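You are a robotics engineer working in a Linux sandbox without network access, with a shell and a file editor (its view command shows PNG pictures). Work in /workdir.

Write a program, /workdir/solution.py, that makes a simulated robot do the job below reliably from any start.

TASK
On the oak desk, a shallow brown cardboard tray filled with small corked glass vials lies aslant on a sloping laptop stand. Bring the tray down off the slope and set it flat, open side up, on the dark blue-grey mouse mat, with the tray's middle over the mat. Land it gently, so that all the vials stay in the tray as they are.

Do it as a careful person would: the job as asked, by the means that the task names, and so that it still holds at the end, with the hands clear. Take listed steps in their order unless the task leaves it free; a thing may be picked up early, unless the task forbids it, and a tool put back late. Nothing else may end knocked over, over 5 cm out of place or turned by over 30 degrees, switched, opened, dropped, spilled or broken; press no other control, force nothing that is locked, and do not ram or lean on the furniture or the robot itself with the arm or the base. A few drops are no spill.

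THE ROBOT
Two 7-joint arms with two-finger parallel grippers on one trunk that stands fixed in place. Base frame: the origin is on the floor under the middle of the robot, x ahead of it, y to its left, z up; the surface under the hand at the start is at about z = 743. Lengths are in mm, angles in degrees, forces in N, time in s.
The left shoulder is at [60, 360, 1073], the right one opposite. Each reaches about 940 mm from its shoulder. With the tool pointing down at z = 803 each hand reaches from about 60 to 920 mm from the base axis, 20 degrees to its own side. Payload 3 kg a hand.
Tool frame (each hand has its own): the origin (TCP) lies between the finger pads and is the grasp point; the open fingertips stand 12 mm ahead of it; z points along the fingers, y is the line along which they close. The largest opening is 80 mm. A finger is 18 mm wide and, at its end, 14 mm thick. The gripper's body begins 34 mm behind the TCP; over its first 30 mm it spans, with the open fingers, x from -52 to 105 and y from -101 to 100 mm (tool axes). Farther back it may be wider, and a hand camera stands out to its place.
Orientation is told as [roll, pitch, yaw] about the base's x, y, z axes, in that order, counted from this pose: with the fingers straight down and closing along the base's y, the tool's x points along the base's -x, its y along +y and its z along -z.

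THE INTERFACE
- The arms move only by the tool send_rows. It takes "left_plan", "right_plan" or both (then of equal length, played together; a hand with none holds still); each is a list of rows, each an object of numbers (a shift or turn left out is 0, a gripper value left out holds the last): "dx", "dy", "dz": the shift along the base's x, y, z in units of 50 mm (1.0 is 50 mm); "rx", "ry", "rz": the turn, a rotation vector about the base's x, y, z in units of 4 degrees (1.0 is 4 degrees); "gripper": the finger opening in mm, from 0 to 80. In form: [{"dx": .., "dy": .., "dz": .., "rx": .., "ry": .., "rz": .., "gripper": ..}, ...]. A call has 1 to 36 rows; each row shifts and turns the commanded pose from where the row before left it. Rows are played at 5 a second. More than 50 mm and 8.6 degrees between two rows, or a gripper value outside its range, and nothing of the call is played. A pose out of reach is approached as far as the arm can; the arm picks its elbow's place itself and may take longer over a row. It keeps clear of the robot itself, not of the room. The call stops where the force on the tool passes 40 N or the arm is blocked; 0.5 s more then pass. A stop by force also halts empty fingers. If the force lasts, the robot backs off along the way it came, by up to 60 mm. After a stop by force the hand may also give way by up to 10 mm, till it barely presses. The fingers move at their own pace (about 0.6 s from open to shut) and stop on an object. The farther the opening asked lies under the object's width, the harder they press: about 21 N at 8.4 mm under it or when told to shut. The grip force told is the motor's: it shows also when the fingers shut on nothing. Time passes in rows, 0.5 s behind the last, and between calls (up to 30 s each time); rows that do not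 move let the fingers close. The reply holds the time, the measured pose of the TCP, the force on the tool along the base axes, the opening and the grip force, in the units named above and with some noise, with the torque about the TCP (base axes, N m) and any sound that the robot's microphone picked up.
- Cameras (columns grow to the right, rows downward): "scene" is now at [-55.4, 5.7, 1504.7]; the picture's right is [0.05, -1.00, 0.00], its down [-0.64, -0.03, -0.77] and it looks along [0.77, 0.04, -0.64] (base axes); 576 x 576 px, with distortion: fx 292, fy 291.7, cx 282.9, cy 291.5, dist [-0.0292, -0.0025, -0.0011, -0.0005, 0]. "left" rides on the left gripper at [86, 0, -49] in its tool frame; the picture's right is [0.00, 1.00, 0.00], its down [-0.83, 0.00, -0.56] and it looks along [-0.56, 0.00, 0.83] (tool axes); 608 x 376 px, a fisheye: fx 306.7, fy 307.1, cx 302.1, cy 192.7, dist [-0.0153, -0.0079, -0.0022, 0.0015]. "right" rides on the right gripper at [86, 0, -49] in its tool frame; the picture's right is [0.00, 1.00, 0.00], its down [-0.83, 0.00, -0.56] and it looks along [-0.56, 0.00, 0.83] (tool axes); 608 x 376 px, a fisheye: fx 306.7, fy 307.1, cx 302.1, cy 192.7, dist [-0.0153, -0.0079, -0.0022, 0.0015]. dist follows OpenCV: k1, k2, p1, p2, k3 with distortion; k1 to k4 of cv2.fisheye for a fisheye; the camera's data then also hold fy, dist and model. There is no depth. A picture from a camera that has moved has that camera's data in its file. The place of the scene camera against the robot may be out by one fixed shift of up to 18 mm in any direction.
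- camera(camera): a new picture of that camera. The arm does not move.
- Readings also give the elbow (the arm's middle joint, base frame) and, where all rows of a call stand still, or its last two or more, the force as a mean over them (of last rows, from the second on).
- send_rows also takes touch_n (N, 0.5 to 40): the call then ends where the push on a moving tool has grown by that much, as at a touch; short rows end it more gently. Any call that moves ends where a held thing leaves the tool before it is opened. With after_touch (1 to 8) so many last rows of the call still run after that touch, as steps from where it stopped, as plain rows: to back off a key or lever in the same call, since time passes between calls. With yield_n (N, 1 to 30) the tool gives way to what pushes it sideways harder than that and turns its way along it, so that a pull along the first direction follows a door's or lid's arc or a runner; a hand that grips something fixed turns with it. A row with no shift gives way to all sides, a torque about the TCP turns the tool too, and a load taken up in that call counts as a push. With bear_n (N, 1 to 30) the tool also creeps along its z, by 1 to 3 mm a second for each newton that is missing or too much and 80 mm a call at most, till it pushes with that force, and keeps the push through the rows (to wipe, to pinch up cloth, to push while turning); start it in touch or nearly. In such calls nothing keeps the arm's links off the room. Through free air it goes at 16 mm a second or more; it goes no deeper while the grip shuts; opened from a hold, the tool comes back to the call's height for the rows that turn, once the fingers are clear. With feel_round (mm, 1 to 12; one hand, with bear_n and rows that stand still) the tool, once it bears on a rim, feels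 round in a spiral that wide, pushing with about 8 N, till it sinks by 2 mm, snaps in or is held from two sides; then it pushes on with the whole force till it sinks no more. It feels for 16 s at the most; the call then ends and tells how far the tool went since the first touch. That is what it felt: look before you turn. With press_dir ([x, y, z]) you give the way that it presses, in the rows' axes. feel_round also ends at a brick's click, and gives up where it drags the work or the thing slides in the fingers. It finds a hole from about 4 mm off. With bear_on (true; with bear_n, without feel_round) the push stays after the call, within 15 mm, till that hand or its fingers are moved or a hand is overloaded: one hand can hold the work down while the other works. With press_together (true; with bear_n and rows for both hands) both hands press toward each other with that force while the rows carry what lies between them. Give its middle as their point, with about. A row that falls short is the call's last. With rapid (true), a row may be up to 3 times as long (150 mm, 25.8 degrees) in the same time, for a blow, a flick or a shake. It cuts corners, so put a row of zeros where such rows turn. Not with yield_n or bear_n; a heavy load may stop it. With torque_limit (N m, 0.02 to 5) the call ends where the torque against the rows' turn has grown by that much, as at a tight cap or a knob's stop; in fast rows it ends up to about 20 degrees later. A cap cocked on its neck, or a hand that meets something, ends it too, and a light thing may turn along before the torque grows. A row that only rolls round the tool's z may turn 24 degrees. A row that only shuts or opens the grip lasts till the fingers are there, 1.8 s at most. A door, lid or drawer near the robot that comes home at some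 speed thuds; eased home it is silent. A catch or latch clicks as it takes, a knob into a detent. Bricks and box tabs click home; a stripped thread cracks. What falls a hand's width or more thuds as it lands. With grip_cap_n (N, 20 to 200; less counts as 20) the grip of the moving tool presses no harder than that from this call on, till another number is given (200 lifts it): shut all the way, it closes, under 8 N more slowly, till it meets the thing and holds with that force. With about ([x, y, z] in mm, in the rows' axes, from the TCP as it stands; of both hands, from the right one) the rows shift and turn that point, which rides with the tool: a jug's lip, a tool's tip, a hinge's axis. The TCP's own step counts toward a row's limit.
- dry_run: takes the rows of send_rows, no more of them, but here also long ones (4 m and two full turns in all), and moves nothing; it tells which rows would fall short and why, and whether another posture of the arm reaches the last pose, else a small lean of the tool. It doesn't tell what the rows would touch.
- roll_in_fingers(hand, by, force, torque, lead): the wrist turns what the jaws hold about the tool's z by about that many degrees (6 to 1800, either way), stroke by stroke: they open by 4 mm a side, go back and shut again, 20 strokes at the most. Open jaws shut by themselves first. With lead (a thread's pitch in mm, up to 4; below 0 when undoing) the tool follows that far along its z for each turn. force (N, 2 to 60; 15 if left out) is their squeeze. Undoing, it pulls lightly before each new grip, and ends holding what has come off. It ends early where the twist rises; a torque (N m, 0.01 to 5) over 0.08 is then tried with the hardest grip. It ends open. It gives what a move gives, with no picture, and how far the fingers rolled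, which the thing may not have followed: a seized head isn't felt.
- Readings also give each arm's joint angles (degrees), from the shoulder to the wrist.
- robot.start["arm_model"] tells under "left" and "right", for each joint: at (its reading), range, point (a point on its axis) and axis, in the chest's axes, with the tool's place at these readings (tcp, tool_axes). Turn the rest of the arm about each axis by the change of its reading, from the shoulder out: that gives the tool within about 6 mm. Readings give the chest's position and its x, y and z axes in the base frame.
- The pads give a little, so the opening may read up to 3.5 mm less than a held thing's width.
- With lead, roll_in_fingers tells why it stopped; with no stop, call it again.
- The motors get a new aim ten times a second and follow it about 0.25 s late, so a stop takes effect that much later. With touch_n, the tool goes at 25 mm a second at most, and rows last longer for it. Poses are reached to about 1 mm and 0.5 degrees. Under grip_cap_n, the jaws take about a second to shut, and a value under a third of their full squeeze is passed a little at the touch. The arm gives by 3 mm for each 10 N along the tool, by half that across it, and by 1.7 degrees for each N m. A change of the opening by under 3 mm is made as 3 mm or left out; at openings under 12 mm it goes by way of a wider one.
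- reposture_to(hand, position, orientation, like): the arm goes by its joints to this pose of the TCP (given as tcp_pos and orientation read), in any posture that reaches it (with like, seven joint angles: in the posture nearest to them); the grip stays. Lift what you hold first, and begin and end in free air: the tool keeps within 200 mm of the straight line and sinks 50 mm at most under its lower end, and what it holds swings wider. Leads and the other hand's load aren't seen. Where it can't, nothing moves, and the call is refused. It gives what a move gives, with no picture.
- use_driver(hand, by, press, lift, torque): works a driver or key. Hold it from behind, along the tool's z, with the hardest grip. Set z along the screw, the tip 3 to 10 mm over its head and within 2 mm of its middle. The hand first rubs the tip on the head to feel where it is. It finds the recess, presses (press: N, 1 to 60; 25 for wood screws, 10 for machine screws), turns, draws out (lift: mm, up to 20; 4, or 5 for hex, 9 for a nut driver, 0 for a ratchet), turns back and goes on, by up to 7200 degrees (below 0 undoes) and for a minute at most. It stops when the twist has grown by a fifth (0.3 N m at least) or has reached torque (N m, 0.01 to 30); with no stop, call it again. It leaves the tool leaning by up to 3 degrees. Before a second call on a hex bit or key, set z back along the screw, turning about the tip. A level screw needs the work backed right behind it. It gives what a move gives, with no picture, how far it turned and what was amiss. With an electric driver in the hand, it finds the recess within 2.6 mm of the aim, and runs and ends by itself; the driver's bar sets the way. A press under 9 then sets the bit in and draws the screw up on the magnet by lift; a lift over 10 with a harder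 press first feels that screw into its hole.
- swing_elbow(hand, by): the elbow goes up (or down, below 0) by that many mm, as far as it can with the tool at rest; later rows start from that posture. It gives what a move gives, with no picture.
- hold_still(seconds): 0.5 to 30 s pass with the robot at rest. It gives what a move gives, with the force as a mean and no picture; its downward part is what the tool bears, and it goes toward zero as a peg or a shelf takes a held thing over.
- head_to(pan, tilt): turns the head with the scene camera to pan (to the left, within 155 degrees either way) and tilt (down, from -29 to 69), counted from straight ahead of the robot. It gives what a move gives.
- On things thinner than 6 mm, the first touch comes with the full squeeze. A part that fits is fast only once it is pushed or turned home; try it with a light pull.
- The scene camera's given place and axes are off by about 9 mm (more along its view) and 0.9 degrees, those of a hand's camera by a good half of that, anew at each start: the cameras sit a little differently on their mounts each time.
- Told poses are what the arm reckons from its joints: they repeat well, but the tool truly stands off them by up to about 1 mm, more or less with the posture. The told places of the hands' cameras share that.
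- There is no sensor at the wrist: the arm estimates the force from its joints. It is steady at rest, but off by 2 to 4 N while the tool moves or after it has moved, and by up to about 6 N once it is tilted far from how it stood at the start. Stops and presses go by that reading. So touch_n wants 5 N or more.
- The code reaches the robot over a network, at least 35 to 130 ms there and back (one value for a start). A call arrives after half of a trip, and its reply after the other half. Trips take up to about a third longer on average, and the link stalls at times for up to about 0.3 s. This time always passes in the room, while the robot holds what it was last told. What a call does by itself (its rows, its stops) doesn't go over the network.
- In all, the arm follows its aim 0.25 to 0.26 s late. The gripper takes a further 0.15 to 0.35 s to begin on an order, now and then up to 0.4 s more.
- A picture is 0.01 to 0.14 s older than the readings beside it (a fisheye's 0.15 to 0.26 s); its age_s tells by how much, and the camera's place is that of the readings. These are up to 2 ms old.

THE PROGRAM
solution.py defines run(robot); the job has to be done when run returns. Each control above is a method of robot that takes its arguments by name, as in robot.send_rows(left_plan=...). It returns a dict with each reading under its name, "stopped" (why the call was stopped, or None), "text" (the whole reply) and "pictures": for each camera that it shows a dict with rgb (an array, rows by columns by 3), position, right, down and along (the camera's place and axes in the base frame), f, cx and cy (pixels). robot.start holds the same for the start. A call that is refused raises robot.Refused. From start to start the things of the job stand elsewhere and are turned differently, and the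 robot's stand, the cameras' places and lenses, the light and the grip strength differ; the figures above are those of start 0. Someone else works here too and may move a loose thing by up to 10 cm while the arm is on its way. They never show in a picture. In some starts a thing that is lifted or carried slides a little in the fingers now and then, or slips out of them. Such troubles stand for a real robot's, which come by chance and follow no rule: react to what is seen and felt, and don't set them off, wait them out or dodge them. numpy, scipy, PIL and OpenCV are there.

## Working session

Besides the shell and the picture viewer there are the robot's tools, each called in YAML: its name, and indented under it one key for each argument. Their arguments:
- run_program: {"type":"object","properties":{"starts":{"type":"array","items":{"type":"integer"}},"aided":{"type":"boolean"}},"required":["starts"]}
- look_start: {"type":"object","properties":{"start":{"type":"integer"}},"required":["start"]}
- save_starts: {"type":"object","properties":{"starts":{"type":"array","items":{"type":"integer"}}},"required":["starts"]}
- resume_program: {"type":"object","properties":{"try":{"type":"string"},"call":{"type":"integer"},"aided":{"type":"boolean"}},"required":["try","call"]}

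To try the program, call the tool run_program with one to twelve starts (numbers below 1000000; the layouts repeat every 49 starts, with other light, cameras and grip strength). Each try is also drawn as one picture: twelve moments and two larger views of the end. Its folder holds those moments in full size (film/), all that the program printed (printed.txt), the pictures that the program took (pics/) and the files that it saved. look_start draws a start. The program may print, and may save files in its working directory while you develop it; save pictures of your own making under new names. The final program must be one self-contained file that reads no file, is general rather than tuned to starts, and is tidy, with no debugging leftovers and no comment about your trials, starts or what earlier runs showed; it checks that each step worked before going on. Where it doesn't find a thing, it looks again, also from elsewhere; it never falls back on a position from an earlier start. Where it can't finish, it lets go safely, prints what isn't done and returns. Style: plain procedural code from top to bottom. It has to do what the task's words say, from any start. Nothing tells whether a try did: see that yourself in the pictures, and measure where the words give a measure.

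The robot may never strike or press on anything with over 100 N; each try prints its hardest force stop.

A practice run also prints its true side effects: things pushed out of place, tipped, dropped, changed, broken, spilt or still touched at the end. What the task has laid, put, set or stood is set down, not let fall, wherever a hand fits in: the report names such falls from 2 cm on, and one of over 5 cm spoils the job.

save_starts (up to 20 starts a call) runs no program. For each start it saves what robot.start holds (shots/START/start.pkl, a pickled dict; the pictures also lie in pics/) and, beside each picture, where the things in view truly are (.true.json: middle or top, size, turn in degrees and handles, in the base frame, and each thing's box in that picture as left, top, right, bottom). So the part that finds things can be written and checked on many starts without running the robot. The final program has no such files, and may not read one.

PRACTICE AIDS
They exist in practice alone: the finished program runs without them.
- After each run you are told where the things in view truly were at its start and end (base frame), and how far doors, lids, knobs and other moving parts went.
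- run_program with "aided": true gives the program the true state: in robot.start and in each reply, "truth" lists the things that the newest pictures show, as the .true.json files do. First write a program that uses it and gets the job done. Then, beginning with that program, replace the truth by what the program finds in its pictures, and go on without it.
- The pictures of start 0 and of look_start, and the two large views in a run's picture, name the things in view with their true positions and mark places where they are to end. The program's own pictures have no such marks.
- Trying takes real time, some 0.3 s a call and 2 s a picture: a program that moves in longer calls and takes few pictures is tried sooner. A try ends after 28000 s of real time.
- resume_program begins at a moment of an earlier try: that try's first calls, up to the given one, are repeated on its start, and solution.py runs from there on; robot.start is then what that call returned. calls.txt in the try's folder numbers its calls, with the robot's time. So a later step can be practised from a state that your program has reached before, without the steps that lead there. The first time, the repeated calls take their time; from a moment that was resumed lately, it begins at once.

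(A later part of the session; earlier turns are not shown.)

```bash
cd /workdir && cmp solution.py main.py && cmp solution.py exp/main_032.py && echo same && wc -l solution.py && python -c "import ast;ast.parse(open('solution.py').read());print('parses')" && grep -n -E "open\(|pickle|imread|imwrite|truth|np\.load|np\.save" solution.py; ls -d runs/037* runs/038*
```

```text
same
801 solution.py
parses
runs/037_start502
runs/037_start503
runs/037_start504
runs/037_start505
runs/037_start506
runs/037_start507
runs/037_start508
runs/037_start509
runs/037_start517
runs/037_start523
runs/037_start526
runs/037_start531
runs/038_start127943
runs/038_start15059
runs/038_start249942
runs/038_start473638
runs/038_start531926
runs/038_start533
runs/038_start536
runs/038_start538
runs/038_start583460
runs/038_start703251
runs/038_start844709
runs/038_start980149
```

```bash
cd /workdir && sed -n 1,420p solution.py
```

```text
"""Carry the tray of vials from the laptop stand to the mouse mat, with both hands.

The tray and the mat are found by fitting their edges in the scene and hand
cameras. The right hand pinches the wall that faces the mat, the left hand the
low wall; where one of them cannot reach, the other first draws the tray nearer.

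Tray frame: origin in the middle of the rim, x toward the mat, y up the slope.
"""
import cv2
import numpy as np
from scipy.linalg import block_diag
from scipy.ndimage import gaussian_filter1d
from scipy.spatial.transform import Rotation

HANDS = ('left', 'right')
UP = np.array([0., 0., 1.])
TOOL_DOWN = np.diag([-1., 1., -1.])
PARK = {'left': np.array([330., 430., 1280.]), 'right': np.array([330., -430., 1280.])}
HAND_CAMERA = np.array([86., 0., -49.])
NEAR_REACH, FAR_REACH = 240, 697    # shoulder to wrist
ROBOT_FRONT = 156                   # x of the front edge of the robot's own table
BITE = 10.                          # the TCP grips this far below the rim
GAP = {'side': 14, 'low': 22}       # finger opening on the way over a wall; vials lie nearer the side
ATTEMPTS = 7

# All that the pictures tell is one vector: tray pose (place, slope, roll, yaw) and size,
# mat pose (place, yaw) and size, how each camera sits on its mount (shift, turn), and the walls' thickness.
TRAY, SIZE, MAT_SIZE, WALL = slice(0, 6), slice(6, 9), slice(13, 15), 33
MOUNT = {'scene': slice(15, 21), 'left': slice(21, 27), 'right': slice(27, 33)}
NOMINAL = np.r_[np.zeros(6), 330, 420, 40, 0, 0, 745, 0, 270, 300, np.zeros(18), 4]
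SPREAD = np.r_[25, 25, 12, 1.5, 1.5, 3, 16, 20, 2.5, 20, 20, 8, 3, 6, 6,
               10, 12, 14, .6, .6, .6, [.5, .7, 1.2, .35, .35, .35] * 2, .3]
ON_STAND, ON_DESK = (10, 128), (0, 40)                  # rough slope and rim height of the tray
GLANCES = ((0, 0, 200), (15, -6, 120), (-15, -6, 280))  # head's pan and tilt, hand cameras' stand-off
OFFSETS = np.arange(-48, 48.1, .5)  # pixels searched across an edge
CONTRAST = .04                      # change of log colour per pixel at a faint edge
MATCH, MATCH_HELD = .44, .34        # least match of the tray's edges; a holding hand hides some of them

now = {}      # latest readings
world = {}    # 'x': the vector above, 'cov': its covariance; more in look
holding = {}  # hand: its grip on the tray
missed = []   # grips that did not work
dice = np.random.default_rng(0)


class Trouble(Exception):
    """A step did not work."""


# ---------------------------------------------------------------- geometry

def turn(degrees):
    return Rotation.from_rotvec(degrees, degrees=True).as_matrix()


def turn_between(start, end):
    return Rotation.from_matrix(end @ start.T).as_rotvec(degrees=True)


def euler(angles):
    return Rotation.from_euler('xyz', angles, degrees=True).as_matrix()


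def tray_pose(x):
    return x[:3].copy(), euler(x[3:6])


def tool_pose(hand):
    return np.array(now[hand + '_tcp_pos'], float), euler(now[hand + '_orientation']) @ TOOL_DOWN


def rectangle(size, count=12):
    """Points round a level rectangle."""
    corners = np.array([[1, 1], [-1, 1], [-1, -1], [1, -1], [1, 1]]) * size[:2] / 2
    flat = np.vstack([np.linspace(a, b, count) for a, b in zip(corners, corners[1:])])
    return np.c_[flat, np.zeros(len(flat))]


def depth_inside(points, centre, axes, size):
    """How far each point lies inside a rectangle; below zero outside."""
    return (size[:2] / 2 - abs((points - centre) @ axes)[..., :2]).min(-1)


# ---------------------------------------------------------------- pictures

def prepare(pic, camera):
    tones = cv2.GaussianBlur(np.log(np.asarray(pic['rgb'], np.float32) + 12), (0, 0), .7)
    pic = dict(pic, camera=camera, tones=tones, red=tones[..., 0] - tones[..., 2],
               axes=np.column_stack([pic['right'], pic['down'], pic['along']]))
    if camera in HANDS:
        pic.update(tool=tool_pose(camera), opening=now[camera + '_opening'])
    return pic


def picture(robot, camera):
    return prepare(robot.camera(camera=camera)['pictures'][camera], camera)


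def camera_pose(x, pic):
    mount, axes = x[MOUNT[pic['camera']]], pic['axes']
    pivot = pic['tool'][0] if 'tool' in pic else np.array(pic['position'])
    askew = axes @ turn(mount[3:]) @ axes.T
    return pivot + askew @ (pic['position'] - pivot) + axes @ mount[:3], askew @ axes


def project(x, pic, points):
    eye, axes = camera_pose(x, pic)
    a, b, z = np.moveaxis((points - eye) @ axes, -1, 0)
    k = pic['dist']
    if pic['model'] == 'fisheye':
        r = np.hypot(a, b) + 1e-9
        angle = np.minimum(np.arctan2(r, z), 1.5)
        scale = angle * np.polyval([k[3], k[2], k[1], k[0], 1], angle ** 2) / r
        a, b = a * scale, b * scale
    else:
        u, v = (np.clip(c / np.maximum(z, 1), -1.6, 1.6) for c in (a, b))
        r = u * u + v * v
        scale = np.polyval([k[4], k[1], k[0], 1], r)
        a = u * scale + 2 * k[2] * u * v + k[3] * (r + 2 * u * u)
        b = v * scale + 2 * k[3] * u * v + k[2] * (r + 2 * v * v)
    return np.stack([pic['f'] * a + pic['cx'], pic['fy'] * b + pic['cy']], -1)


def sample(image, pixels):
    count = pixels.size // 2
    grid = np.resize(pixels.astype(np.float32), (count // 1024 + 1, 1024, 2))
    values = cv2.remap(image, grid, None, cv2.INTER_LINEAR, borderMode=cv2.BORDER_REPLICATE)
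    return values.reshape(-1, *image.shape[2:])[:count].reshape(pixels.shape[:-1] + image.shape[2:])


def in_picture(pic, pixels):
    height, width = pic['red'].shape
    u, v = pixels[..., 0], pixels[..., 1]
    inside = (u > 3) & (u < width - 4) & (v > 3) & (v < height - 4)
    if pic['model'] == 'fisheye':
        inside &= np.hypot(u - pic['cx'], v - pic['cy']) < width / 2 - 3
    return inside


def behind_fingers(x, pic, points):
    if 'tool' not in pic:
        return np.zeros(points.shape[:-1], bool)
    (tcp, axes), eye = pic['tool'], camera_pose(x, pic)[0]
    start, ray = (eye - tcp) @ axes, (points - eye) @ axes
    hit = start + ray * (9 - start[0]) / np.minimum(ray[..., :1], -1e-6)
    return (hit[..., 2] < 12) & (abs(hit[..., 1]) > pic['opening'] / 2 - 10)


def behind_tray(x, pic, points):
    (centre, axes), eye = tray_pose(x), camera_pose(x, pic)[0]
    start, ray = (eye - centre) @ axes, (points - eye) @ axes
    hits = [start + ray * (z - start[2]) / np.minimum(ray[..., 2:], -1e-6) for z in (0, -x[8])]
    return (abs(np.array(hits)[..., :2]) < x[6:8] / 2 + 8).all(-1).any(0)


def on_fingers(pic, shifts, spots):
    """Brightness at these spots (out from the pad's face, along the finger) of both fingers, for each camera shift."""
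    spots = np.array([(9, side * (pic['opening'] / 2 + y), z) for side in (1, -1) for y, z in spots])
    points = pic['tool'][0] + spots @ pic['tool'][1].T - (shifts @ pic['axes'].T)[:, None]
    return sample(pic['tones'].mean(-1), project(NOMINAL, pic, points)).reshape(len(shifts), 2, -1)


def camera_shift(pic):
    """How far a hand camera is off its place, from where it sees the white fingers and their black pads."""
    shift = np.zeros(3)
    for step, count, d in ((1.2, np.array([13, 13, 23]), 1.2), (.3, np.array([5, 5, 8]), .5)):
        along = np.linspace(-6.5 + d, 8.2 - d, 6)
        pad = [(y, z) for y in (2, 5, 9.1 - d) for z in along]
        white = [(y, z) for y in (9.1 + d, 14.2 - d) for z in along]
        white += [(y + .62 * k, -7.3 - k) for y in (8.4 + d, 15.6 - d) for k in (1, 4, 7)]
        shifts = shift + step * (np.indices(2 * count + 1).reshape(3, -1).T - count)
        light, dark = on_fingers(pic, shifts, white), on_fingers(pic, shifts, pad)
        shift = shifts[(light.mean(2) - dark.mean(2) - 2 * light.std(2) - 2 * dark.std(2)).sum(1).argmax()]
    return shift


# ---------------------------------------------------------------- rough search

def find_rectangles(x, pic, origin, reach, yaws, slope, size, drops, slack, looks):
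    """The best rectangles near origin, as (score, centre, yaw), by their edges and their filling.

    The outline is looked for at each of drops below the plane. Each of looks is an
    image and the share of the rectangle over which its mean adds to the score.
    """
    cell = 4.
    count = int((reach + max(size) * .65) / cell)
    across, along = np.meshgrid(*[cell * np.arange(-count, count + 1)] * 2)
    cells = np.rint(np.array(size) / cell).astype(int)
    found = []
    for yaw in yaws:
        axes = euler([slope, 0, yaw])
        plane = origin + across[..., None] * axes[:, 0] + along[..., None] * axes[:, 1]
        lines = [0, 0]
        for drop in drops:
            pixels = project(x, pic, plane - drop * axes[:, 2])
            seen, tones = in_picture(pic, pixels), sample(pic['tones'], pixels)
            for i in (0, 1):
                order = 1 - 2 * i
                change = cv2.blur(np.gradient(tones, axis=1 - i) * seen[..., None], (1, 17)[::order])
                power = edge_strength(change) ** 2
                line = cv2.blur(power / (power + CONTRAST ** 2), (1, cells[1 - i] - 19)[::order])
                lines[i] = lines[i] + (line - .7 * cv2.blur(line, (11, 1)[::order])) / len(drops)
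        score = sum(cv2.blur(sample(image, pixels) * seen, tuple(map(int, cells * share))) for image, share in looks)
        for i in (0, 1):
            line = cv2.dilate(lines[i], np.ones((1, 2 * int(slack / cell) + 1)[::1 - 2 * i])).clip(0) ** .5
            score = score + np.roll(line, cells[i] // 2, 1 - i) + np.roll(line, -(cells[i] // 2), 1 - i)
        best = np.unravel_index((score * (np.hypot(across, along) < reach)).argmax(), score.shape)
        found.append((score[best], plane[best], yaw))
    distinct = []
    for one in sorted(found, key=lambda f: -f[0]):
        if all(np.linalg.norm(one[1] - other[1]) > 50 or abs(one[2] - other[2]) > 9 for other in distinct):
            distinct.append(one)
    return distinct[:3]


def mat_guesses(x, pic, origin, reach):
    """Vectors with the mat wherever a patch of its size is less red than all round it."""
    looks = [(-10 * pic['red'], .95), (10 * pic['red'], 1.3)]
    found = find_rectangles(x, pic, origin, reach, range(0, 180, 4), 0, x[MAT_SIZE], [0], 12, looks)
    return [(score, np.r_[x[:9], centre, yaw, x[13:]]) for score, centre, yaw in found]


def tray_guesses(x, pic, lies, wood, grey):
    """Vectors with the tray wherever a brown box near the mat has spots in its middle."""
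    ground = cv2.morphologyEx(pic['red'], cv2.MORPH_CLOSE, np.ones((9, 9)))
    brown = np.clip((ground - grey) / (wood - grey) * 3 - 1.2, 0, 1)
    spots = np.clip((ground - pic['red']) / (wood - grey) * 5, 0, 1) * brown
    looks = [(2 * brown, 1), (4 * spots, .6), (-3 * spots, .9)]
    eye, guesses = camera_pose(x, pic)[0], []
    for slope, height in lies:
        origin = x[9:12] + UP * height
        for score, centre, yaw in find_rectangles(x, pic, origin, 580, range(-200, -16, 4), slope,
                                                  x[6:8], [0, x[8] - 2], 22, looks):
            centre = eye + (centre - eye) * (origin[2] - eye[2]) / (centre[2] - eye[2])
            guesses.append((score, np.r_[centre, slope, 0, yaw, x[6:]]))
    return [guess for _, guess in sorted(guesses, key=lambda g: -g[0])]


def wood_and_grey(x, pic):
    """The redness of the desk round the mat, and of the mat."""
    ring = rectangle(x[MAT_SIZE]) @ turn(UP * x[12]).T
    outside, inside = (sample(pic['red'], project(x, pic, x[9:12] + ring * k)) for k in (1.3, .6))
    return float(np.percentile(outside, 65)), float(np.median(inside))


def clutter_behind_mat(x, pic):
    """Points of the desk behind the mat where something dark stands."""
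    across, along = np.meshgrid(np.arange(-240, 101, 5.), np.arange(120, 400, 5.))
    points = x[9:12] + np.dstack([across, along, 0 * along]) @ turn(UP * x[5]).T
    light = sample(pic['tones'][..., 0], project(x, pic, points))
    dark = (light < cv2.morphologyEx(light, cv2.MORPH_CLOSE, np.ones((35, 35))) - .45) & ~behind_tray(x, pic, points)
    dark &= depth_inside(points, x[9:12], turn(UP * x[12]), x[MAT_SIZE]) < -12
    return points[cv2.morphologyEx(dark.astype(np.uint8), cv2.MORPH_OPEN, np.ones((2, 2))) > 0]


# ---------------------------------------------------------------- edge fit

def edge_strength(change):
    """Size of a change of log colour; a change of hue counts more than one of light."""
    a, b, c = np.moveaxis(change, -1, 0)
    return np.sqrt(np.maximum(5 * (a * a + b * b + c * c) / 3 - 4 * ((a + b + c) / 3) ** 2, 0))


def model_edges(x, pic, thing):
    """Edges that face the camera, as (side, start, end, sign of the step in light going out).

    A point is three shares of the thing's size and an offset in wall thicknesses.
    """
    centre, axes = tray_pose(x)
    eye = (camera_pose(x, pic)[0] - centre) @ axes
    edges = []
    for side, out in enumerate(np.array([[1., 0, 0], [0, 1, 0], [-1, 0, 0], [0, -1, 0]])):
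        lines = [(0, 0, 1)]
        if thing == 'tray':
            beyond = eye @ out - abs(out) @ x[SIZE] / 2
            lines = [(0, 0, 0), (1, 0, int('tool' in pic))]
            lines += [(0, 1, 0)] * int(beyond > .12 * eye[2])
            lines += [(1, 1, -1)] * int(beyond < -x[WALL] - .12 * eye[2])
        for inset, low, sign in lines:
            start, end = (np.r_[out / 2 + k * np.cross(UP, out) - UP * low, inset * (UP * low - out)]
                          for k in (-.48, .48))
            edges.append((side, start, end, sign))
    return edges


def model_points(x, thing, marks):
    if thing == 'mat':
        return x[9:12] + marks[..., :3] * [x[13], x[14], 0] @ turn(UP * x[12]).T
    centre, axes = tray_pose(x)
    return centre + (marks[..., :3] * x[SIZE] + marks[..., 3:] * x[WALL]) @ axes.T


def edge_pieces(x, pic, thing):
    """Cut the edges in view into pieces: for each its side, how it moves with x, and the edges across it."""
    marks, sides, signs = [], [], []
    share = np.linspace(0, 1, 150)
    for side, start, end, sign in model_edges(x, pic, thing):
        points = model_points(x, thing, start + share[:, None] * (end - start))
        pixels = project(x, pic, points)
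        seen = in_picture(pic, pixels) & ~behind_fingers(x, pic, points)
        if thing == 'mat':
            seen &= ~behind_tray(x, pic, points)
        run = np.r_[0, np.cumsum(np.linalg.norm(np.diff(pixels, axis=0), axis=1) * seen[1:] * seen[:-1])]
        count = int(run[-1] / (40 if 'tool' in pic else 24) + .5)
        at = np.interp(np.linspace(0, run[-1], 12 * count + 2)[1:-1], run, share)
        marks += list((start + at[:, None] * (end - start)).reshape(count, 12, 6))
        sides += [side] * count
        signs += [sign] * count
    if not marks:
        return np.zeros(0), np.zeros((0, len(x))), np.zeros((0, len(OFFSETS)))
    marks = np.array(marks)
    pixels, *nudged = [project(y, pic, model_points(y, thing, marks)) for y in [x, *(x + .01 * np.eye(len(x)))]]
    normals = np.gradient(pixels, axis=1)[..., ::-1] * [-1, 1]
    normals /= np.linalg.norm(normals, axis=-1, keepdims=True)
    slopes = ((np.array(nudged) - pixels) * normals).sum(-1).mean(-1).T / .01
    grid = pixels[:, :, None] + normals[:, :, None] * OFFSETS[:, None]
    change = np.gradient(sample(pic['tones'], grid), .5, axis=2) * in_picture(pic, grid)[..., None]
    change = np.sort(change, axis=1)[:, 3:9].mean(1)
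    if thing == 'mat':
        strength = np.maximum(change[..., 0] - change[..., 2], 0) / 2
    else:
        strength = edge_strength(change) * np.where(change.mean(-1) * np.c_[signs] < 0, .5, 1)
    peak = (strength > np.roll(strength, 1, 1)) & (strength >= np.roll(strength, -1, 1))
    return np.array(sides), slopes, peak * strength ** 2 / (strength ** 2 + CONTRAST ** 2)


def settle(slopes, peaks, prior, tries=60):
    """The step, in spreads about prior, that lays most pieces on edges; annealed from many beginnings.

    Returns the step, its information matrix and how well each piece then matches.
    """
    widths = [8, 5.5, 4, 2.8, 2, 1.4, 1, .8]
    bells = [np.exp(-(OFFSETS[:, None] - OFFSETS) ** 2 / (2 * width ** 2)) for width in widths]
    tables = [(width, peaks @ bell + 1e-6, peaks * OFFSETS @ bell) for width, bell in zip(widths, bells)]
    merit = np.minimum(gaussian_filter1d(peaks, 1.6, axis=1) * 4, 1)
    rows, unit = np.arange(len(peaks)), np.eye(len(prior))

    def columns(steps):
        return np.clip(np.rint((steps @ slopes.T - OFFSETS[0]) * 2), 0, len(OFFSETS) - 1).astype(int)

    top = None
    for first in (0, 2, 3, 4, 2, 3, 4):
        noise = dice.normal(size=(tries, len(prior)))
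        if top is None:
            steps = noise * np.linspace(0, 1, tries)[:, None]
        else:
            stiff = unit + slopes.T @ slopes * len(prior) / (len(rows) + 1) / (2 * widths[first]) ** 2
            steps = top[1] + noise @ np.linalg.cholesky(np.linalg.inv(stiff)).T
        for width, mass, moment in tables[first:]:
            for _ in range(3):
                at = rows, columns(steps)
                weights = 2 * mass[at] / (mass[at] + .3) / width ** 2
                information = (slopes.T * weights[:, None]) @ slopes + unit
                pull = (weights * moment[at] / mass[at]) @ slopes + prior
                steps = np.linalg.solve(information, pull[..., None])[..., 0]
        match = merit[rows, columns(steps)]
        scores = 2 * match.sum(1) - ((steps - prior) ** 2).sum(1) / 2
        i = scores.argmax()
        if top is None or scores[i] > top[0]:
            top = scores[i], steps[i], information[i], match[i]
    return top[1:]


def fit(guess, cov, pics):
    """Fit the vector to the pictures. Returns it, its covariance and, by thing, picture and side, the matches."""
    root, x = np.linalg.cholesky(cov), guess.copy()
    views = [(thing, i) for thing in ('tray', 'mat') for i in range(len(pics))]
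    for _ in range(3):
        sides, slopes, peaks = zip(*[edge_pieces(x, pics[i], thing) for thing, i in views])
        step, information, match = settle(np.vstack(slopes) @ root, np.vstack(peaks), np.linalg.solve(root, guess - x))
        x = x + root @ step
    matches = {'tray': [], 'mat': []}
    for (thing, _), side, part in zip(views, sides, np.split(match, np.cumsum([len(s) for s in sides]))):
        matches[thing].append([part[side == k] for k in range(4)])
    return x, root @ np.linalg.inv(information) @ root.T, matches


def quality(matches):
    """Mean match of all pieces in these pictures."""
    pieces = np.concatenate([side for sides in matches for side in sides])
    return pieces.sum() / (len(pieces) + 1)


def loosened(mm, degrees):
    """The covariance, given that the tray may have shifted and turned by about so much, but less where it is held."""
    centre, axes = tray_pose(world['x'])
    stiffness = np.diag(np.repeat([mm, degrees], 3) ** -2.)
    for hand in holding:
        moves = np.c_[np.eye(3), np.radians(np.cross(axes.T, tool_pose(hand)[0] - centre)).T]
        stiffness += moves.T @ moves / 4
    rest = np.r_[1, 1, .3, 2, 2, .5, .5, np.zeros(20), .3]
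    return world['cov'] + block_diag(np.linalg.inv(stiffness), np.diag(rest ** 2))


def track(pics, mm, degrees):
    """Update the tray's pose from pictures that show it about where it should be; tells whether they do."""
    x, cov, matches = fit(world['x'], loosened(mm, degrees), pics)
    found = quality(matches['tray']) > (MATCH_HELD if holding else MATCH)
    if found:
        world.update(x=x, cov=cov)
    return found


def track_mat(pics):
    """Follow the mat if another place explains its edges clearly better."""
    x, cov = world['x'], loosened(1, .2)
    wide = cov + np.diag(np.r_[np.zeros(9), 15, 15, 0, 3, np.zeros(21)] ** 2)
    fits = [fit(x, cov, pics)]
    fits += [fit(guess, wide, pics) for pic in pics for _, guess in mat_guesses(x, pic, x[9:12], 130)[:2]]
    found = [sum(side.sum() for sides in matches['mat'] for side in sides) for _, _, matches in fits]
    if max(found) > 1.2 * found[0] + 6:
        world.update(zip(('x', 'cov'), fits[np.argmax(found)]))


# ---------------------------------------------------------------- arm motion

def shoulder(robot, hand):
    return np.array(robot.start['chest position']) + robot.start['arm_model'][hand]['point'][1]
```

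View /workdir/runs/038_start473638/film.png

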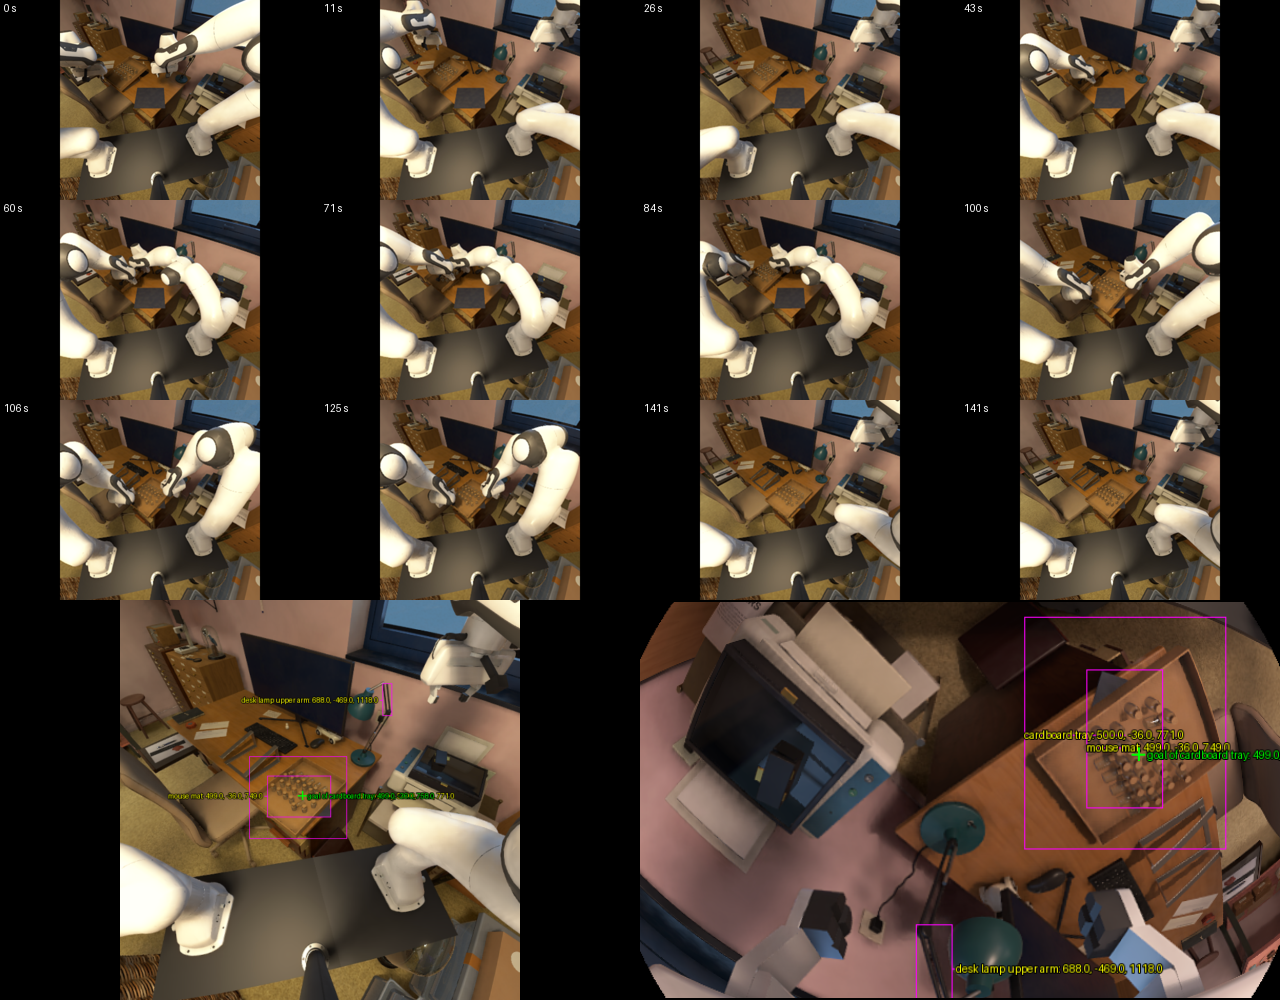

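```bash
cd /workdir && sed -n 420,801p solution.py
```

```text
def stretch(robot, hand, tcp, axes):
    """Distance from the shoulder to the wrist, which lies 207 mm behind the TCP and 88 mm to its side."""
    span = tcp - 207 * axes[:, 2] - shoulder(robot, hand)
    along = span @ axes[:, 2]
    return np.hypot(along, np.linalg.norm(span - along * axes[:, 2]) - 88)


def heading(robot, hand, tcp, axes):
    """The tool's yaw, unwound to the last joint's range, and how far that is from the range's middle."""
    span = tcp - shoulder(robot, hand)
    middle = np.degrees(np.arctan2(span[1], span[0])) + (-45 if hand == 'left' else 45)
    twist = (np.degrees(np.arctan2(-axes[0, 1], axes[1, 1])) - middle + 180) % 360 - 180
    return middle + twist, abs(twist)


def eased(count):
    return (1 - np.cos(np.linspace(0, np.pi, int(np.ceil(count)) + 1))) / 2


def play(robot, paths, opening=None, **options):
    """Send each hand along its list of poses, and check that it got there."""
    plans = {}
    for hand, path in paths.items():
        steps = [np.r_[(b[0] - a[0]) / 50, turn_between(a[1], b[1]) / 4] for a, b in zip(path, path[1:])]
        plans[hand] = [dict(zip(('dx', 'dy', 'dz', 'rx', 'ry', 'rz'), map(float, step)))
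                       for step in steps + [np.zeros(6)] * 2]
        if opening is not None:
            plans[hand][0]['gripper'] = opening
    for i in range(0, len(plans[hand]), 36):
        now.update(robot.send_rows(**{h + '_plan': rows[i:i + 36] for h, rows in plans.items()}, **options))
        if now['stopped']:
            raise Trouble('a move was stopped: %s' % now['stopped'])
    for hand, path in paths.items():
        tcp, axes = tool_pose(hand)
        if np.linalg.norm(tcp - path[-1][0]) > 8 or np.linalg.norm(turn_between(axes, path[-1][1])) > 4:
            raise Trouble('the %s hand fell short' % hand)


def move(robot, goals, pace=30, **options):
    """Move empty hands in straight lines, turning the way that the last joint allows."""
    legs, count = {}, 1
    for hand, (goal, goal_axes) in goals.items():
        tcp, axes = tool_pose(hand)
        spin = heading(robot, hand, goal, goal_axes)[0] - heading(robot, hand, tcp, axes)[0]
        lean = turn_between(turn(UP * spin) @ axes, goal_axes)
        legs[hand] = tcp, axes, goal - tcp, spin, lean
        count = max(count, np.linalg.norm(goal - tcp) / pace, (abs(spin) + np.linalg.norm(lean)) / 5.3)
    play(robot, {hand: [(tcp + shift * u, turn(lean * u) @ turn(UP * spin * u) @ axes) for u in eased(count)]
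                 for hand, (tcp, axes, shift, spin, lean) in legs.items()}, **options)


def park(robot, hands):
    move(robot, {hand: (PARK[hand], TOOL_DOWN) for hand in hands}, opening=80)


def view_pose(robot, hand, target, back):
    """A pose above the desk from which the hand's camera looks at target."""
    foot = shoulder(robot, hand) * [1, 1, 0]
    way = target * [1, 1, 0] - foot
    far = np.linalg.norm(way)
    way /= far
    eye = foot + way * np.clip(far - back, 330, 620) + UP * (NOMINAL[11] + 440)
    lean = np.degrees(np.arctan2((target - eye) @ way, eye[2] - target[2])) - 30
    axes = turn(np.cross(way, UP) * lean) @ turn(UP * np.degrees(np.arctan2(way[1], way[0]))) @ TOOL_DOWN
    return eye - axes @ HAND_CAMERA, axes


def has_wall(hand):
    return 2 < now[hand + '_opening'] < 7 and now[hand + '_grasp_force'] > 8


def carry(robot, shift, spin=np.zeros(3), pace=12, **options):
    """Shift the held tray, and turn it about its middle."""
    centre, axes = tray_pose(world['x'])
    count = np.clip(max(np.linalg.norm(shift) / pace, np.linalg.norm(spin) / 1.2), 2, 34)
    before = {hand: tool_pose(hand) for hand in holding}
    try:
        play(robot, {hand: [(centre + shift * u + turn(spin * u) @ (tcp - centre), turn(spin * u) @ tool)
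                            for u in eased(count)] for hand, (tcp, tool) in before.items()}, **options)
    finally:
        turned = turn(np.mean([turn_between(before[h][1], tool_pose(h)[1]) for h in before], 0))
        centre = np.mean([tool_pose(h)[0] + turned @ (centre - before[h][0]) for h in before], 0)
        world['carried'] += centre - world['x'][:3]
        world['x'][TRAY] = np.r_[centre, Rotation.from_matrix(turned @ axes).as_euler('xyz', degrees=True)]
    if not all(map(has_wall, holding)):
        raise Trouble('the tray slipped from a hand')


# ---------------------------------------------------------------- planning

def grip_pose(tray, grip):
    """Tool pose for a grip: the wall, the place along it, and the way along it that the camera stands."""
    (centre, axes), (wall, at, way), half = tray, grip, (world['x'][SIZE] - world['x'][WALL]) / 2
    if wall == 'side':
        spot, run = [half[0], at, -BITE], axes[:, 1] * way
    else:
        spot, run = [at, -half[1], -BITE], axes[:, 0] * way
    return centre + axes @ spot, np.column_stack([run, np.cross(run, axes[:, 2]), -axes[:, 2]])


def grips_for(robot, hand):
    """The grips for carrying, best first: near the ends of the walls there are no vials and the load is balanced."""
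    x = world['x']
    if hand == 'right':
        return [('side', at, 1) for at in np.arange(x[7] / 2 - 80, 25, -10)]
    twist = heading(robot, hand, *grip_pose((x[9:12], tray_pose(x)[1]), ('low', 0, 1)))
    start = heading(robot, hand, *grip_pose(tray_pose(x), ('low', 0, 1)))
    way = 1 if max(twist[1], start[1]) < 152 and abs(twist[0] - start[0]) < 90 else -1
    return [('low', at, way) for at in np.arange(80 - 30 * way - x[6] / 2, -15, 15)]


def in_reach(robot, hand, tray, grips, spare=0):
    return [grip for grip in grips
            if NEAR_REACH < stretch(robot, hand, *grip_pose(tray, grip)) < FAR_REACH - spare]


def pull_for(robot, hand):
    """The shortest pull along the stand that gives this hand a good grip; the far edge stays on the stand."""
    centre, axes = tray_pose(world['x'])
    way = axes[:, 0] - axes[:, 1] * (.16 if hand == 'left' else 0)
    most = world['x'][6] / 2 + 80 - (centre - world['start'][:3]) @ axes[:, 0]
    for far in np.linspace(0, max(most, 0), 25):
        if in_reach(robot, hand, (centre + way * far, axes), grips_for(robot, hand)[:2], spare=10):
            break
    return way * far


def landing(robot, wish):
    """Middle of the rim and spin of the tray for a landing on the mat near wish, in reach and clear of all else."""
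    x = world['x']
    (centre, axes), size = tray_pose(x), x[SIZE]
    desk, clutter = turn(UP * world['start'][5]), world['clutter']
    stand = world['start'][:3] + rectangle(size - [50, 60, 0]) @ desk.T
    things = np.vstack([stand, clutter])
    held = [(hand, (tool_pose(hand)[0] - centre) @ axes, axes.T @ tool_pose(hand)[1]) for hand in holding]
    options = []
    for spin in range(-30, 31, 5):
        sloping, level = turn(UP * spin) @ axes, turn(UP * (x[5] + spin))
        for offset in np.indices((21, 21)).reshape(2, -1).T * 10 - 100:
            goal = x[9:12] + desk @ [*offset, size[2]]
            faults = [40 - depth_inside(goal, x[9:12], turn(UP * x[12]), x[MAT_SIZE]),
                      depth_inside(things, goal, level, size).max(initial=-99) + 18,
                      ROBOT_FRONT + 18 - (goal[0] - abs(level[0, :2]) @ size[:2] / 2)]
            for hand, spot, tool in held:
                camera = goal + level @ (spot + tool @ HAND_CAMERA)
                faults.append(45 - np.linalg.norm((clutter - camera)[:, :2], axis=1).min(initial=99))
                for middle, lie in ((goal, level), (above(goal), sloping)):
                    far = stretch(robot, hand, middle + lie @ spot, lie @ tool)
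                    twist = heading(robot, hand, middle + lie @ spot, lie @ tool)[1]
                    faults += [NEAR_REACH - far, far - FAR_REACH, 3 * (twist - 157)]
            options.append((np.hypot(*(goal - wish)[:2]) + 1.2 * abs(spin) + 8 * max(0, *faults), goal, spin))
    return min(options, key=lambda option: option[0])[1:]


def above(goal):
    """The point over goal in the plane of the tray's rim."""
    centre, axes = tray_pose(world['x'])
    return goal + UP * ((centre - goal) @ axes[:, 2]) / axes[2, 2]


# ---------------------------------------------------------------- steps of the job

def look(robot, back):
    """Find the mat and the tray in the scene picture, then look closer with each hand. Tells whether it worked.

    The first look also notes where the tray started, and so its stand, and what else is on the desk.
    """
    scene = picture(robot, 'scene')
    if 'start' in world:
        x, colours = np.r_[NOMINAL[:9], world['x'][9:15], NOMINAL[15:]], world['colours']
        guesses = tray_guesses(x, scene, [ON_STAND, ON_DESK], *colours)[:4] + [world['x'].copy()]
    else:
        score, x = mat_guesses(NOMINAL, scene, np.array([600, 0, NOMINAL[11]]), 550)[0]
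        if score < 4.5:
            return False
        colours = wood_and_grey(x, scene)
        guesses = tray_guesses(x, scene, [ON_STAND], *colours)
    pics = [scene]
    for hand in HANDS:
        move(robot, {hand: view_pose(robot, hand, guesses[0][:3], back)})
        pics.append(picture(robot, hand))
        park(robot, [hand])
        shift = camera_shift(pics[-1])
        for guess in guesses:
            guess[MOUNT[hand]] = np.r_[shift, 0, 0, 0]
    x, cov, matches = max((fit(guess, np.diag(SPREAD ** 2), pics) for guess in guesses),
                          key=lambda result: quality(result[2]['tray']))
    if min(quality([sides]) for sides in matches['tray'][1:]) < MATCH:
        return False
    world.update(x=x, cov=cov, carried=np.zeros(3))
    if 'start' not in world:
        world.update(start=x.copy(), colours=colours, clutter=clutter_behind_mat(x, scene))
    return True


def survey(robot):
    park(robot, HANDS)
    pan, tilt = robot.start['head pan, tilt']
    for left, down, back in GLANCES:
        now.update(robot.head_to(pan=pan + left, tilt=tilt + down))
        if look(robot, back):
            return
    raise Trouble('the tray and the mat were not both found')


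def set_fingers(robot, hand, opening, force=20):
    now.update(robot.send_rows(**{hand + '_plan': [{'gripper': opening}]}, grip_cap_n=force))


def pinch(robot, hand):
    """Ease both fingers up to the wall, so as not to jolt the vials; only then squeeze."""
    for _ in range(4):
        set_fingers(robot, hand, 8.5)
        set_fingers(robot, hand, 4)
        if now[hand + '_opening'] < 4.5:
            break
    set_fingers(robot, hand, 0)
    set_fingers(robot, hand, 0, force=50)


def take(robot, hand, grips, doubt):
    """Pinch a wall with the first of these grips that is in reach, after a look from beside it and one from above."""
    grips = sorted(grips, key=lambda g: sum(g[0] == m[0] and abs(g[1] - m[1]) < 15 for m in missed))
    pics, cov = [], world['cov']
    for height, aside, opening in ((140, 75, 80), (45, 0, GAP[grips[0][0]])):
        grips = in_reach(robot, hand, tray_pose(world['x']), grips)
        if not grips:
            raise Trouble('the tray is out of reach of the %s hand' % hand)
        tcp, axes = grip_pose(tray_pose(world['x']), grips[0])
        spots = [tcp + axes @ [0, y, -height] for y in (aside, -aside)]
        spot = min(spots, key=lambda spot: abs(stretch(robot, hand, spot, axes) - 400))
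        move(robot, {hand: (spot, axes)}, opening=opening)
        pics.append(picture(robot, hand))
        world['cov'] = cov
        if not track(pics, 4 * doubt, .8 * doubt):
            raise Trouble('the tray is not where it was')
    missed.append(grips[0])
    move(robot, {hand: grip_pose(tray_pose(world['x']), grips[0])}, pace=6, touch_n=8)
    pinch(robot, hand)
    if not has_wall(hand):
        raise Trouble('the %s hand did not get the wall' % hand)
    holding[hand] = missed.pop()


def let_go(robot, hands):
    """Open just enough, draw the fingers straight up out of the tray, and start for home."""
    now.update(robot.send_rows(**{hand + '_plan': [{'gripper': max(GAP['side'], min(now[hand + '_opening'], 80))}]
                                  for hand in hands}))
    centre, tray = tray_pose(world['x'])
    goals = {}
    for hand in hands:
        holding.pop(hand, None)
        tcp, axes = tool_pose(hand)
        goals[hand] = tcp - axes[:, 2] * np.clip(50 - (tcp - centre) @ tray[:, 2], 0, 70), axes
    move(robot, goals, pace=12)
    move(robot, {hand: (tcp + (PARK[hand] - tcp) / 4, axes) for hand, (tcp, axes) in goals.items()})


def pull(robot, other):
    """Draw the tray along the stand if the other hand needs that, rising slightly so as not to bear on the stand."""
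    tray, shift = tray_pose(world['x']), pull_for(robot, other)
    if np.linalg.norm(shift) > 5 and not in_reach(robot, other, tray, grips_for(robot, other)[:4], spare=4):
        carry(robot, shift + tray[1][:, 2] * np.linalg.norm(shift) / 60, pace=5)


def take_with_both_hands(robot, doubt):
    if 'right' not in holding:
        grips = grips_for(robot, 'right')
        if not holding and not in_reach(robot, 'right', tray_pose(world['x']), grips, spare=4):
            take(robot, 'left', [('side', grips[0][1] - far, -1) for far in range(185, 260, 10)], 1)
        if holding:
            pull(robot, 'right')
        take(robot, 'right', grips, doubt if holding else 1)
    if 'left' in holding and holding['left'][0] == 'side':
        let_go(robot, ['left'])
    if 'left' not in holding:
        pull(robot, 'left')
        take(robot, 'left', grips_for(robot, 'left'), doubt)


def feel_down(robot, most):
    """Lower each holding hand in small steps until the tray bears it; the wrists tilt along with the tray."""
    free = {hand: now[hand + '_ft_force'][2] for hand in holding}
    axes = tray_pose(world['x'])[1]
    apart = (tool_pose('right')[0] - tool_pose('left')[0]) @ axes[:, 1]
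    for _ in range(int(most / 1.5)):
        borne = {hand: now[hand + '_ft_force'][2] - free[hand] for hand in holding}
        if min(borne.values()) >= 6:
            return
        drops = {hand: 1.5 * (force < 6) - .7 * (force > 10) for hand, force in borne.items()}
        tilt = np.degrees((drops['left'] - drops['right']) / apart) if len(drops) == 2 else 0
        poses = {hand: tool_pose(hand) for hand in holding}
        play(robot, {hand: [(tcp, tool), (tcp - UP * drops[hand], turn(axes[:, 0] * tilt) @ tool)]
                     for hand, (tcp, tool) in poses.items()})
    raise Trouble('the tray did not touch down')


def bring_to_mat(robot, stuck):
    """Lift the tray, carry it over the mat and land it low edge first, so that it never tips the other way.

    It goes for the mat's middle or, if the arms got stuck on their way there, for the nearest place on the mat.
    """
    track_mat([picture(robot, 'scene'), picture(robot, 'right')])
    carry(robot, UP * 28)
    for _ in range(3):
        mat = world['x'][9:12].copy()
        goal, spin = landing(robot, world['x'][:3] if stuck else mat)
        carry(robot, above(goal) - world['x'][:3], UP * spin)
        pics = [picture(robot, camera) for camera in ('scene', 'right', 'left')]
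        track(pics[1:], 4, 1.5)
        track_mat(pics[:2])
        if np.linalg.norm(world['x'][9:12] - mat) < 15:
            break
    centre, axes = tray_pose(world['x'])
    slope, _, yaw = world['x'][3:6]
    carry(robot, goal + UP * 18 - centre, turn_between(axes, euler([np.clip(slope, 0, 2.5), 0, yaw])), pace=7)
    feel_down(robot, 50)
    world['x'][2:5] = goal[2], 0, 0
    let_go(robot, HANDS)
    pics = [picture(robot, hand) for hand in HANDS]
    park(robot, HANDS)
    if not track(pics, 4, 1.5):
        raise Trouble('the tray is not where it was set down')
    track_mat([picture(robot, 'scene'), pics[1]])


def is_on_mat():
    x = world['x']
    return (np.hypot(*x[3:5]) < 3 and abs(x[2] - x[8] - x[11]) < 12
            and depth_inside(x[:3], x[9:12], turn(UP * x[12]), x[MAT_SIZE]) > 15)


def back_off(robot):
    """Lift every hand clear that is down at the tray without holding it."""
    idle = [hand for hand in HANDS if not (hand in holding and has_wall(hand))]
    low = [hand for hand in idle if hand in holding or tool_pose(hand)[0][2] < world['x'][2] + 100]
    if low:
        let_go(robot, low)


def put_down(robot):
    """Push the tray back onto its stand if it still lies on it, else lower it where it is; then let go.

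    The pushing hand holds its edge low, so that the far edge clears the stand's far rail.
    """
    stand = tray_pose(world['start'])[1]
    out, _, high = world['carried'] @ stand
    if len(holding) == 1 and abs(high) < 8:
        carry(robot, -stand[:, 2] * (high + out / 25))
        carry(robot, -world['carried'], pace=5)
    else:
        feel_down(robot, 220)
    let_go(robot, list(holding))


def run(robot):
    now.update(robot.start)
    failures = 0
    for attempt in range(ATTEMPTS + 2):
        giving_up = attempt >= ATTEMPTS
        try:
            if 'x' in world:
                back_off(robot)
            if holding and (failures > 2 or giving_up):
                put_down(robot)
            if giving_up:
                break
            if not holding:
                failures = 0
                survey(robot)
            if holding or not is_on_mat():
                stuck = len(holding) == 2
                take_with_both_hands(robot, doubt=2 + 2 * failures)
                bring_to_mat(robot, stuck)
            if is_on_mat():
                print('The tray lies flat on the mouse mat.')
                return
        except (Trouble, robot.Refused) as trouble:
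            print('Trouble:', trouble)
            failures += 1
    print('Not done: the tray is not flat on the mouse mat.')
```

```bash
cd /workdir && ls -R runs/038_start473638 | head -80; cat runs/038_start473638/printed.txt; for d in runs/037* runs/038*; do echo -n "$d: "; tr '\n' '|' < $d/printed.txt | cut -c1-300; echo; done
```

```text
runs/038_start473638:
calls.txt
film
film.png
pics
printed.txt
solution.py

runs/038_start473638/film:
00_0s.png
01_11s.png
02_26s.png
03_43s.png
04_60s.png
05_71s.png
06_84s.png
07_100s.png
08_106s.png
09_125s.png
10_141s.png
11_141s.png

runs/038_start473638/pics:
000_left.json
000_left.png
000_right.json
000_right.png
000_scene.json
000_scene.png
003_scene.json
003_scene.png
006_left.json
006_left.png
010_right.json
010_right.png
015_left.json
015_left.png
017_left.json
017_left.png
030_right.json
030_right.png
032_right.json
032_right.png
048_left.json
048_left.png
050_left.json
050_left.png
057_scene.json
057_scene.png
058_right.json
058_right.png
062_scene.json
062_scene.png
063_right.json
063_right.png
064_left.json
064_left.png
093_left.json
093_left.png
094_right.json
094_right.png
097_scene.json
097_scene.png
The tray lies flat on the mouse mat.
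runs/037_start502: The tray lies flat on the mouse mat.|

runs/037_start503: The tray lies flat on the mouse mat.|

runs/037_start504: The tray lies flat on the mouse mat.|

runs/037_start505: The tray lies flat on the mouse mat.|

runs/037_start506: The tray lies flat on the mouse mat.|

runs/037_start507: The tray lies flat on the mouse mat.|

runs/037_start508: The tray lies flat on the mouse mat.|

runs/037_start509: The tray lies flat on the mouse mat.|

runs/037_start517: The tray lies flat on the mouse mat.|

runs/037_start523: The tray lies flat on the mouse mat.|

runs/037_start526: The tray lies flat on the mouse mat.|

runs/037_start531: The tray lies flat on the mouse mat.|

runs/038_start127943: The tray lies flat on the mouse mat.|

runs/038_start15059: The tray lies flat on the mouse mat.|

runs/038_start249942: The tray lies flat on the mouse mat.|

runs/038_start473638: The tray lies flat on the mouse mat.|

runs/038_start531926: The tray lies flat on the mouse mat.|

runs/038_start533: The tray lies flat on the mouse mat.|

runs/038_start536: The tray lies flat on the mouse mat.|

runs/038_start538: The tray lies flat on the mouse mat.|

runs/038_start583460: The tray lies flat on the mouse mat.|

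runs/038_start703251: The tray lies flat on the mouse mat.|

runs/038_start844709: The tray lies flat on the mouse mat.|

runs/038_start980149: The tray lies flat on the mouse mat.|
```

```bash
cd /workdir && python -c "
from PIL import Image
d='runs/038_start473638/pics/'
a=Image.open(d+'093_left.png');b=Image.open(d+'094_right.png');s=Image.open(d+'097_scene.png').crop((170,210,350,350)).resize((720,560),Image.LANCZOS)
o=Image.new('RGB',(608+720,752));o.paste(a,(0,0));o.paste(b,(0,376));o.paste(s,(608,0));o.save('/tmp/end_check.png')
L=sorted(set(n%49 for n in [502,503,504,505,506,507,508,509,517,523,526,531,127943,15059,249942,473638,531926,533,536,538,583460,703251,844709,980149]))
print(len(L),L);print('not covered',[i for i in range(49) if i not in L])
"; ls runs | sed 's/.*start//' | sort -n | uniq | tr '\n' ' '
```

```text
21 [2, 3, 4, 12, 13, 14, 15, 16, 17, 18, 19, 27, 31, 33, 36, 41, 42, 43, 46, 47, 48]
not covered [0, 1, 5, 6, 7, 8, 9, 10, 11, 20, 21, 22, 23, 24, 25, 26, 28, 29, 30, 32, 34, 35, 37, 38, 39, 40, 44, 45]
0 1 2 3 4 5 9 10 11 19 20 23 33 46 147 148 151 152 153 155 157 160 162 163 174 180 183 188 190 193 195 196 198 199 203 205 207 208 210 213 214 215 216 217 218 219 220 221 222 224 225 226 227 228 230 231 233 234 235 236 238 240 241 243 252 254 273 301 490 491 492 493 494 495 496 497 498 499 500 501 502 503 504 505 506 507 508 509 517 523 526 531 533 536 538 546 548 597 15059 127943 249942 473638 531926 583460 703251 844709 980149 
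```

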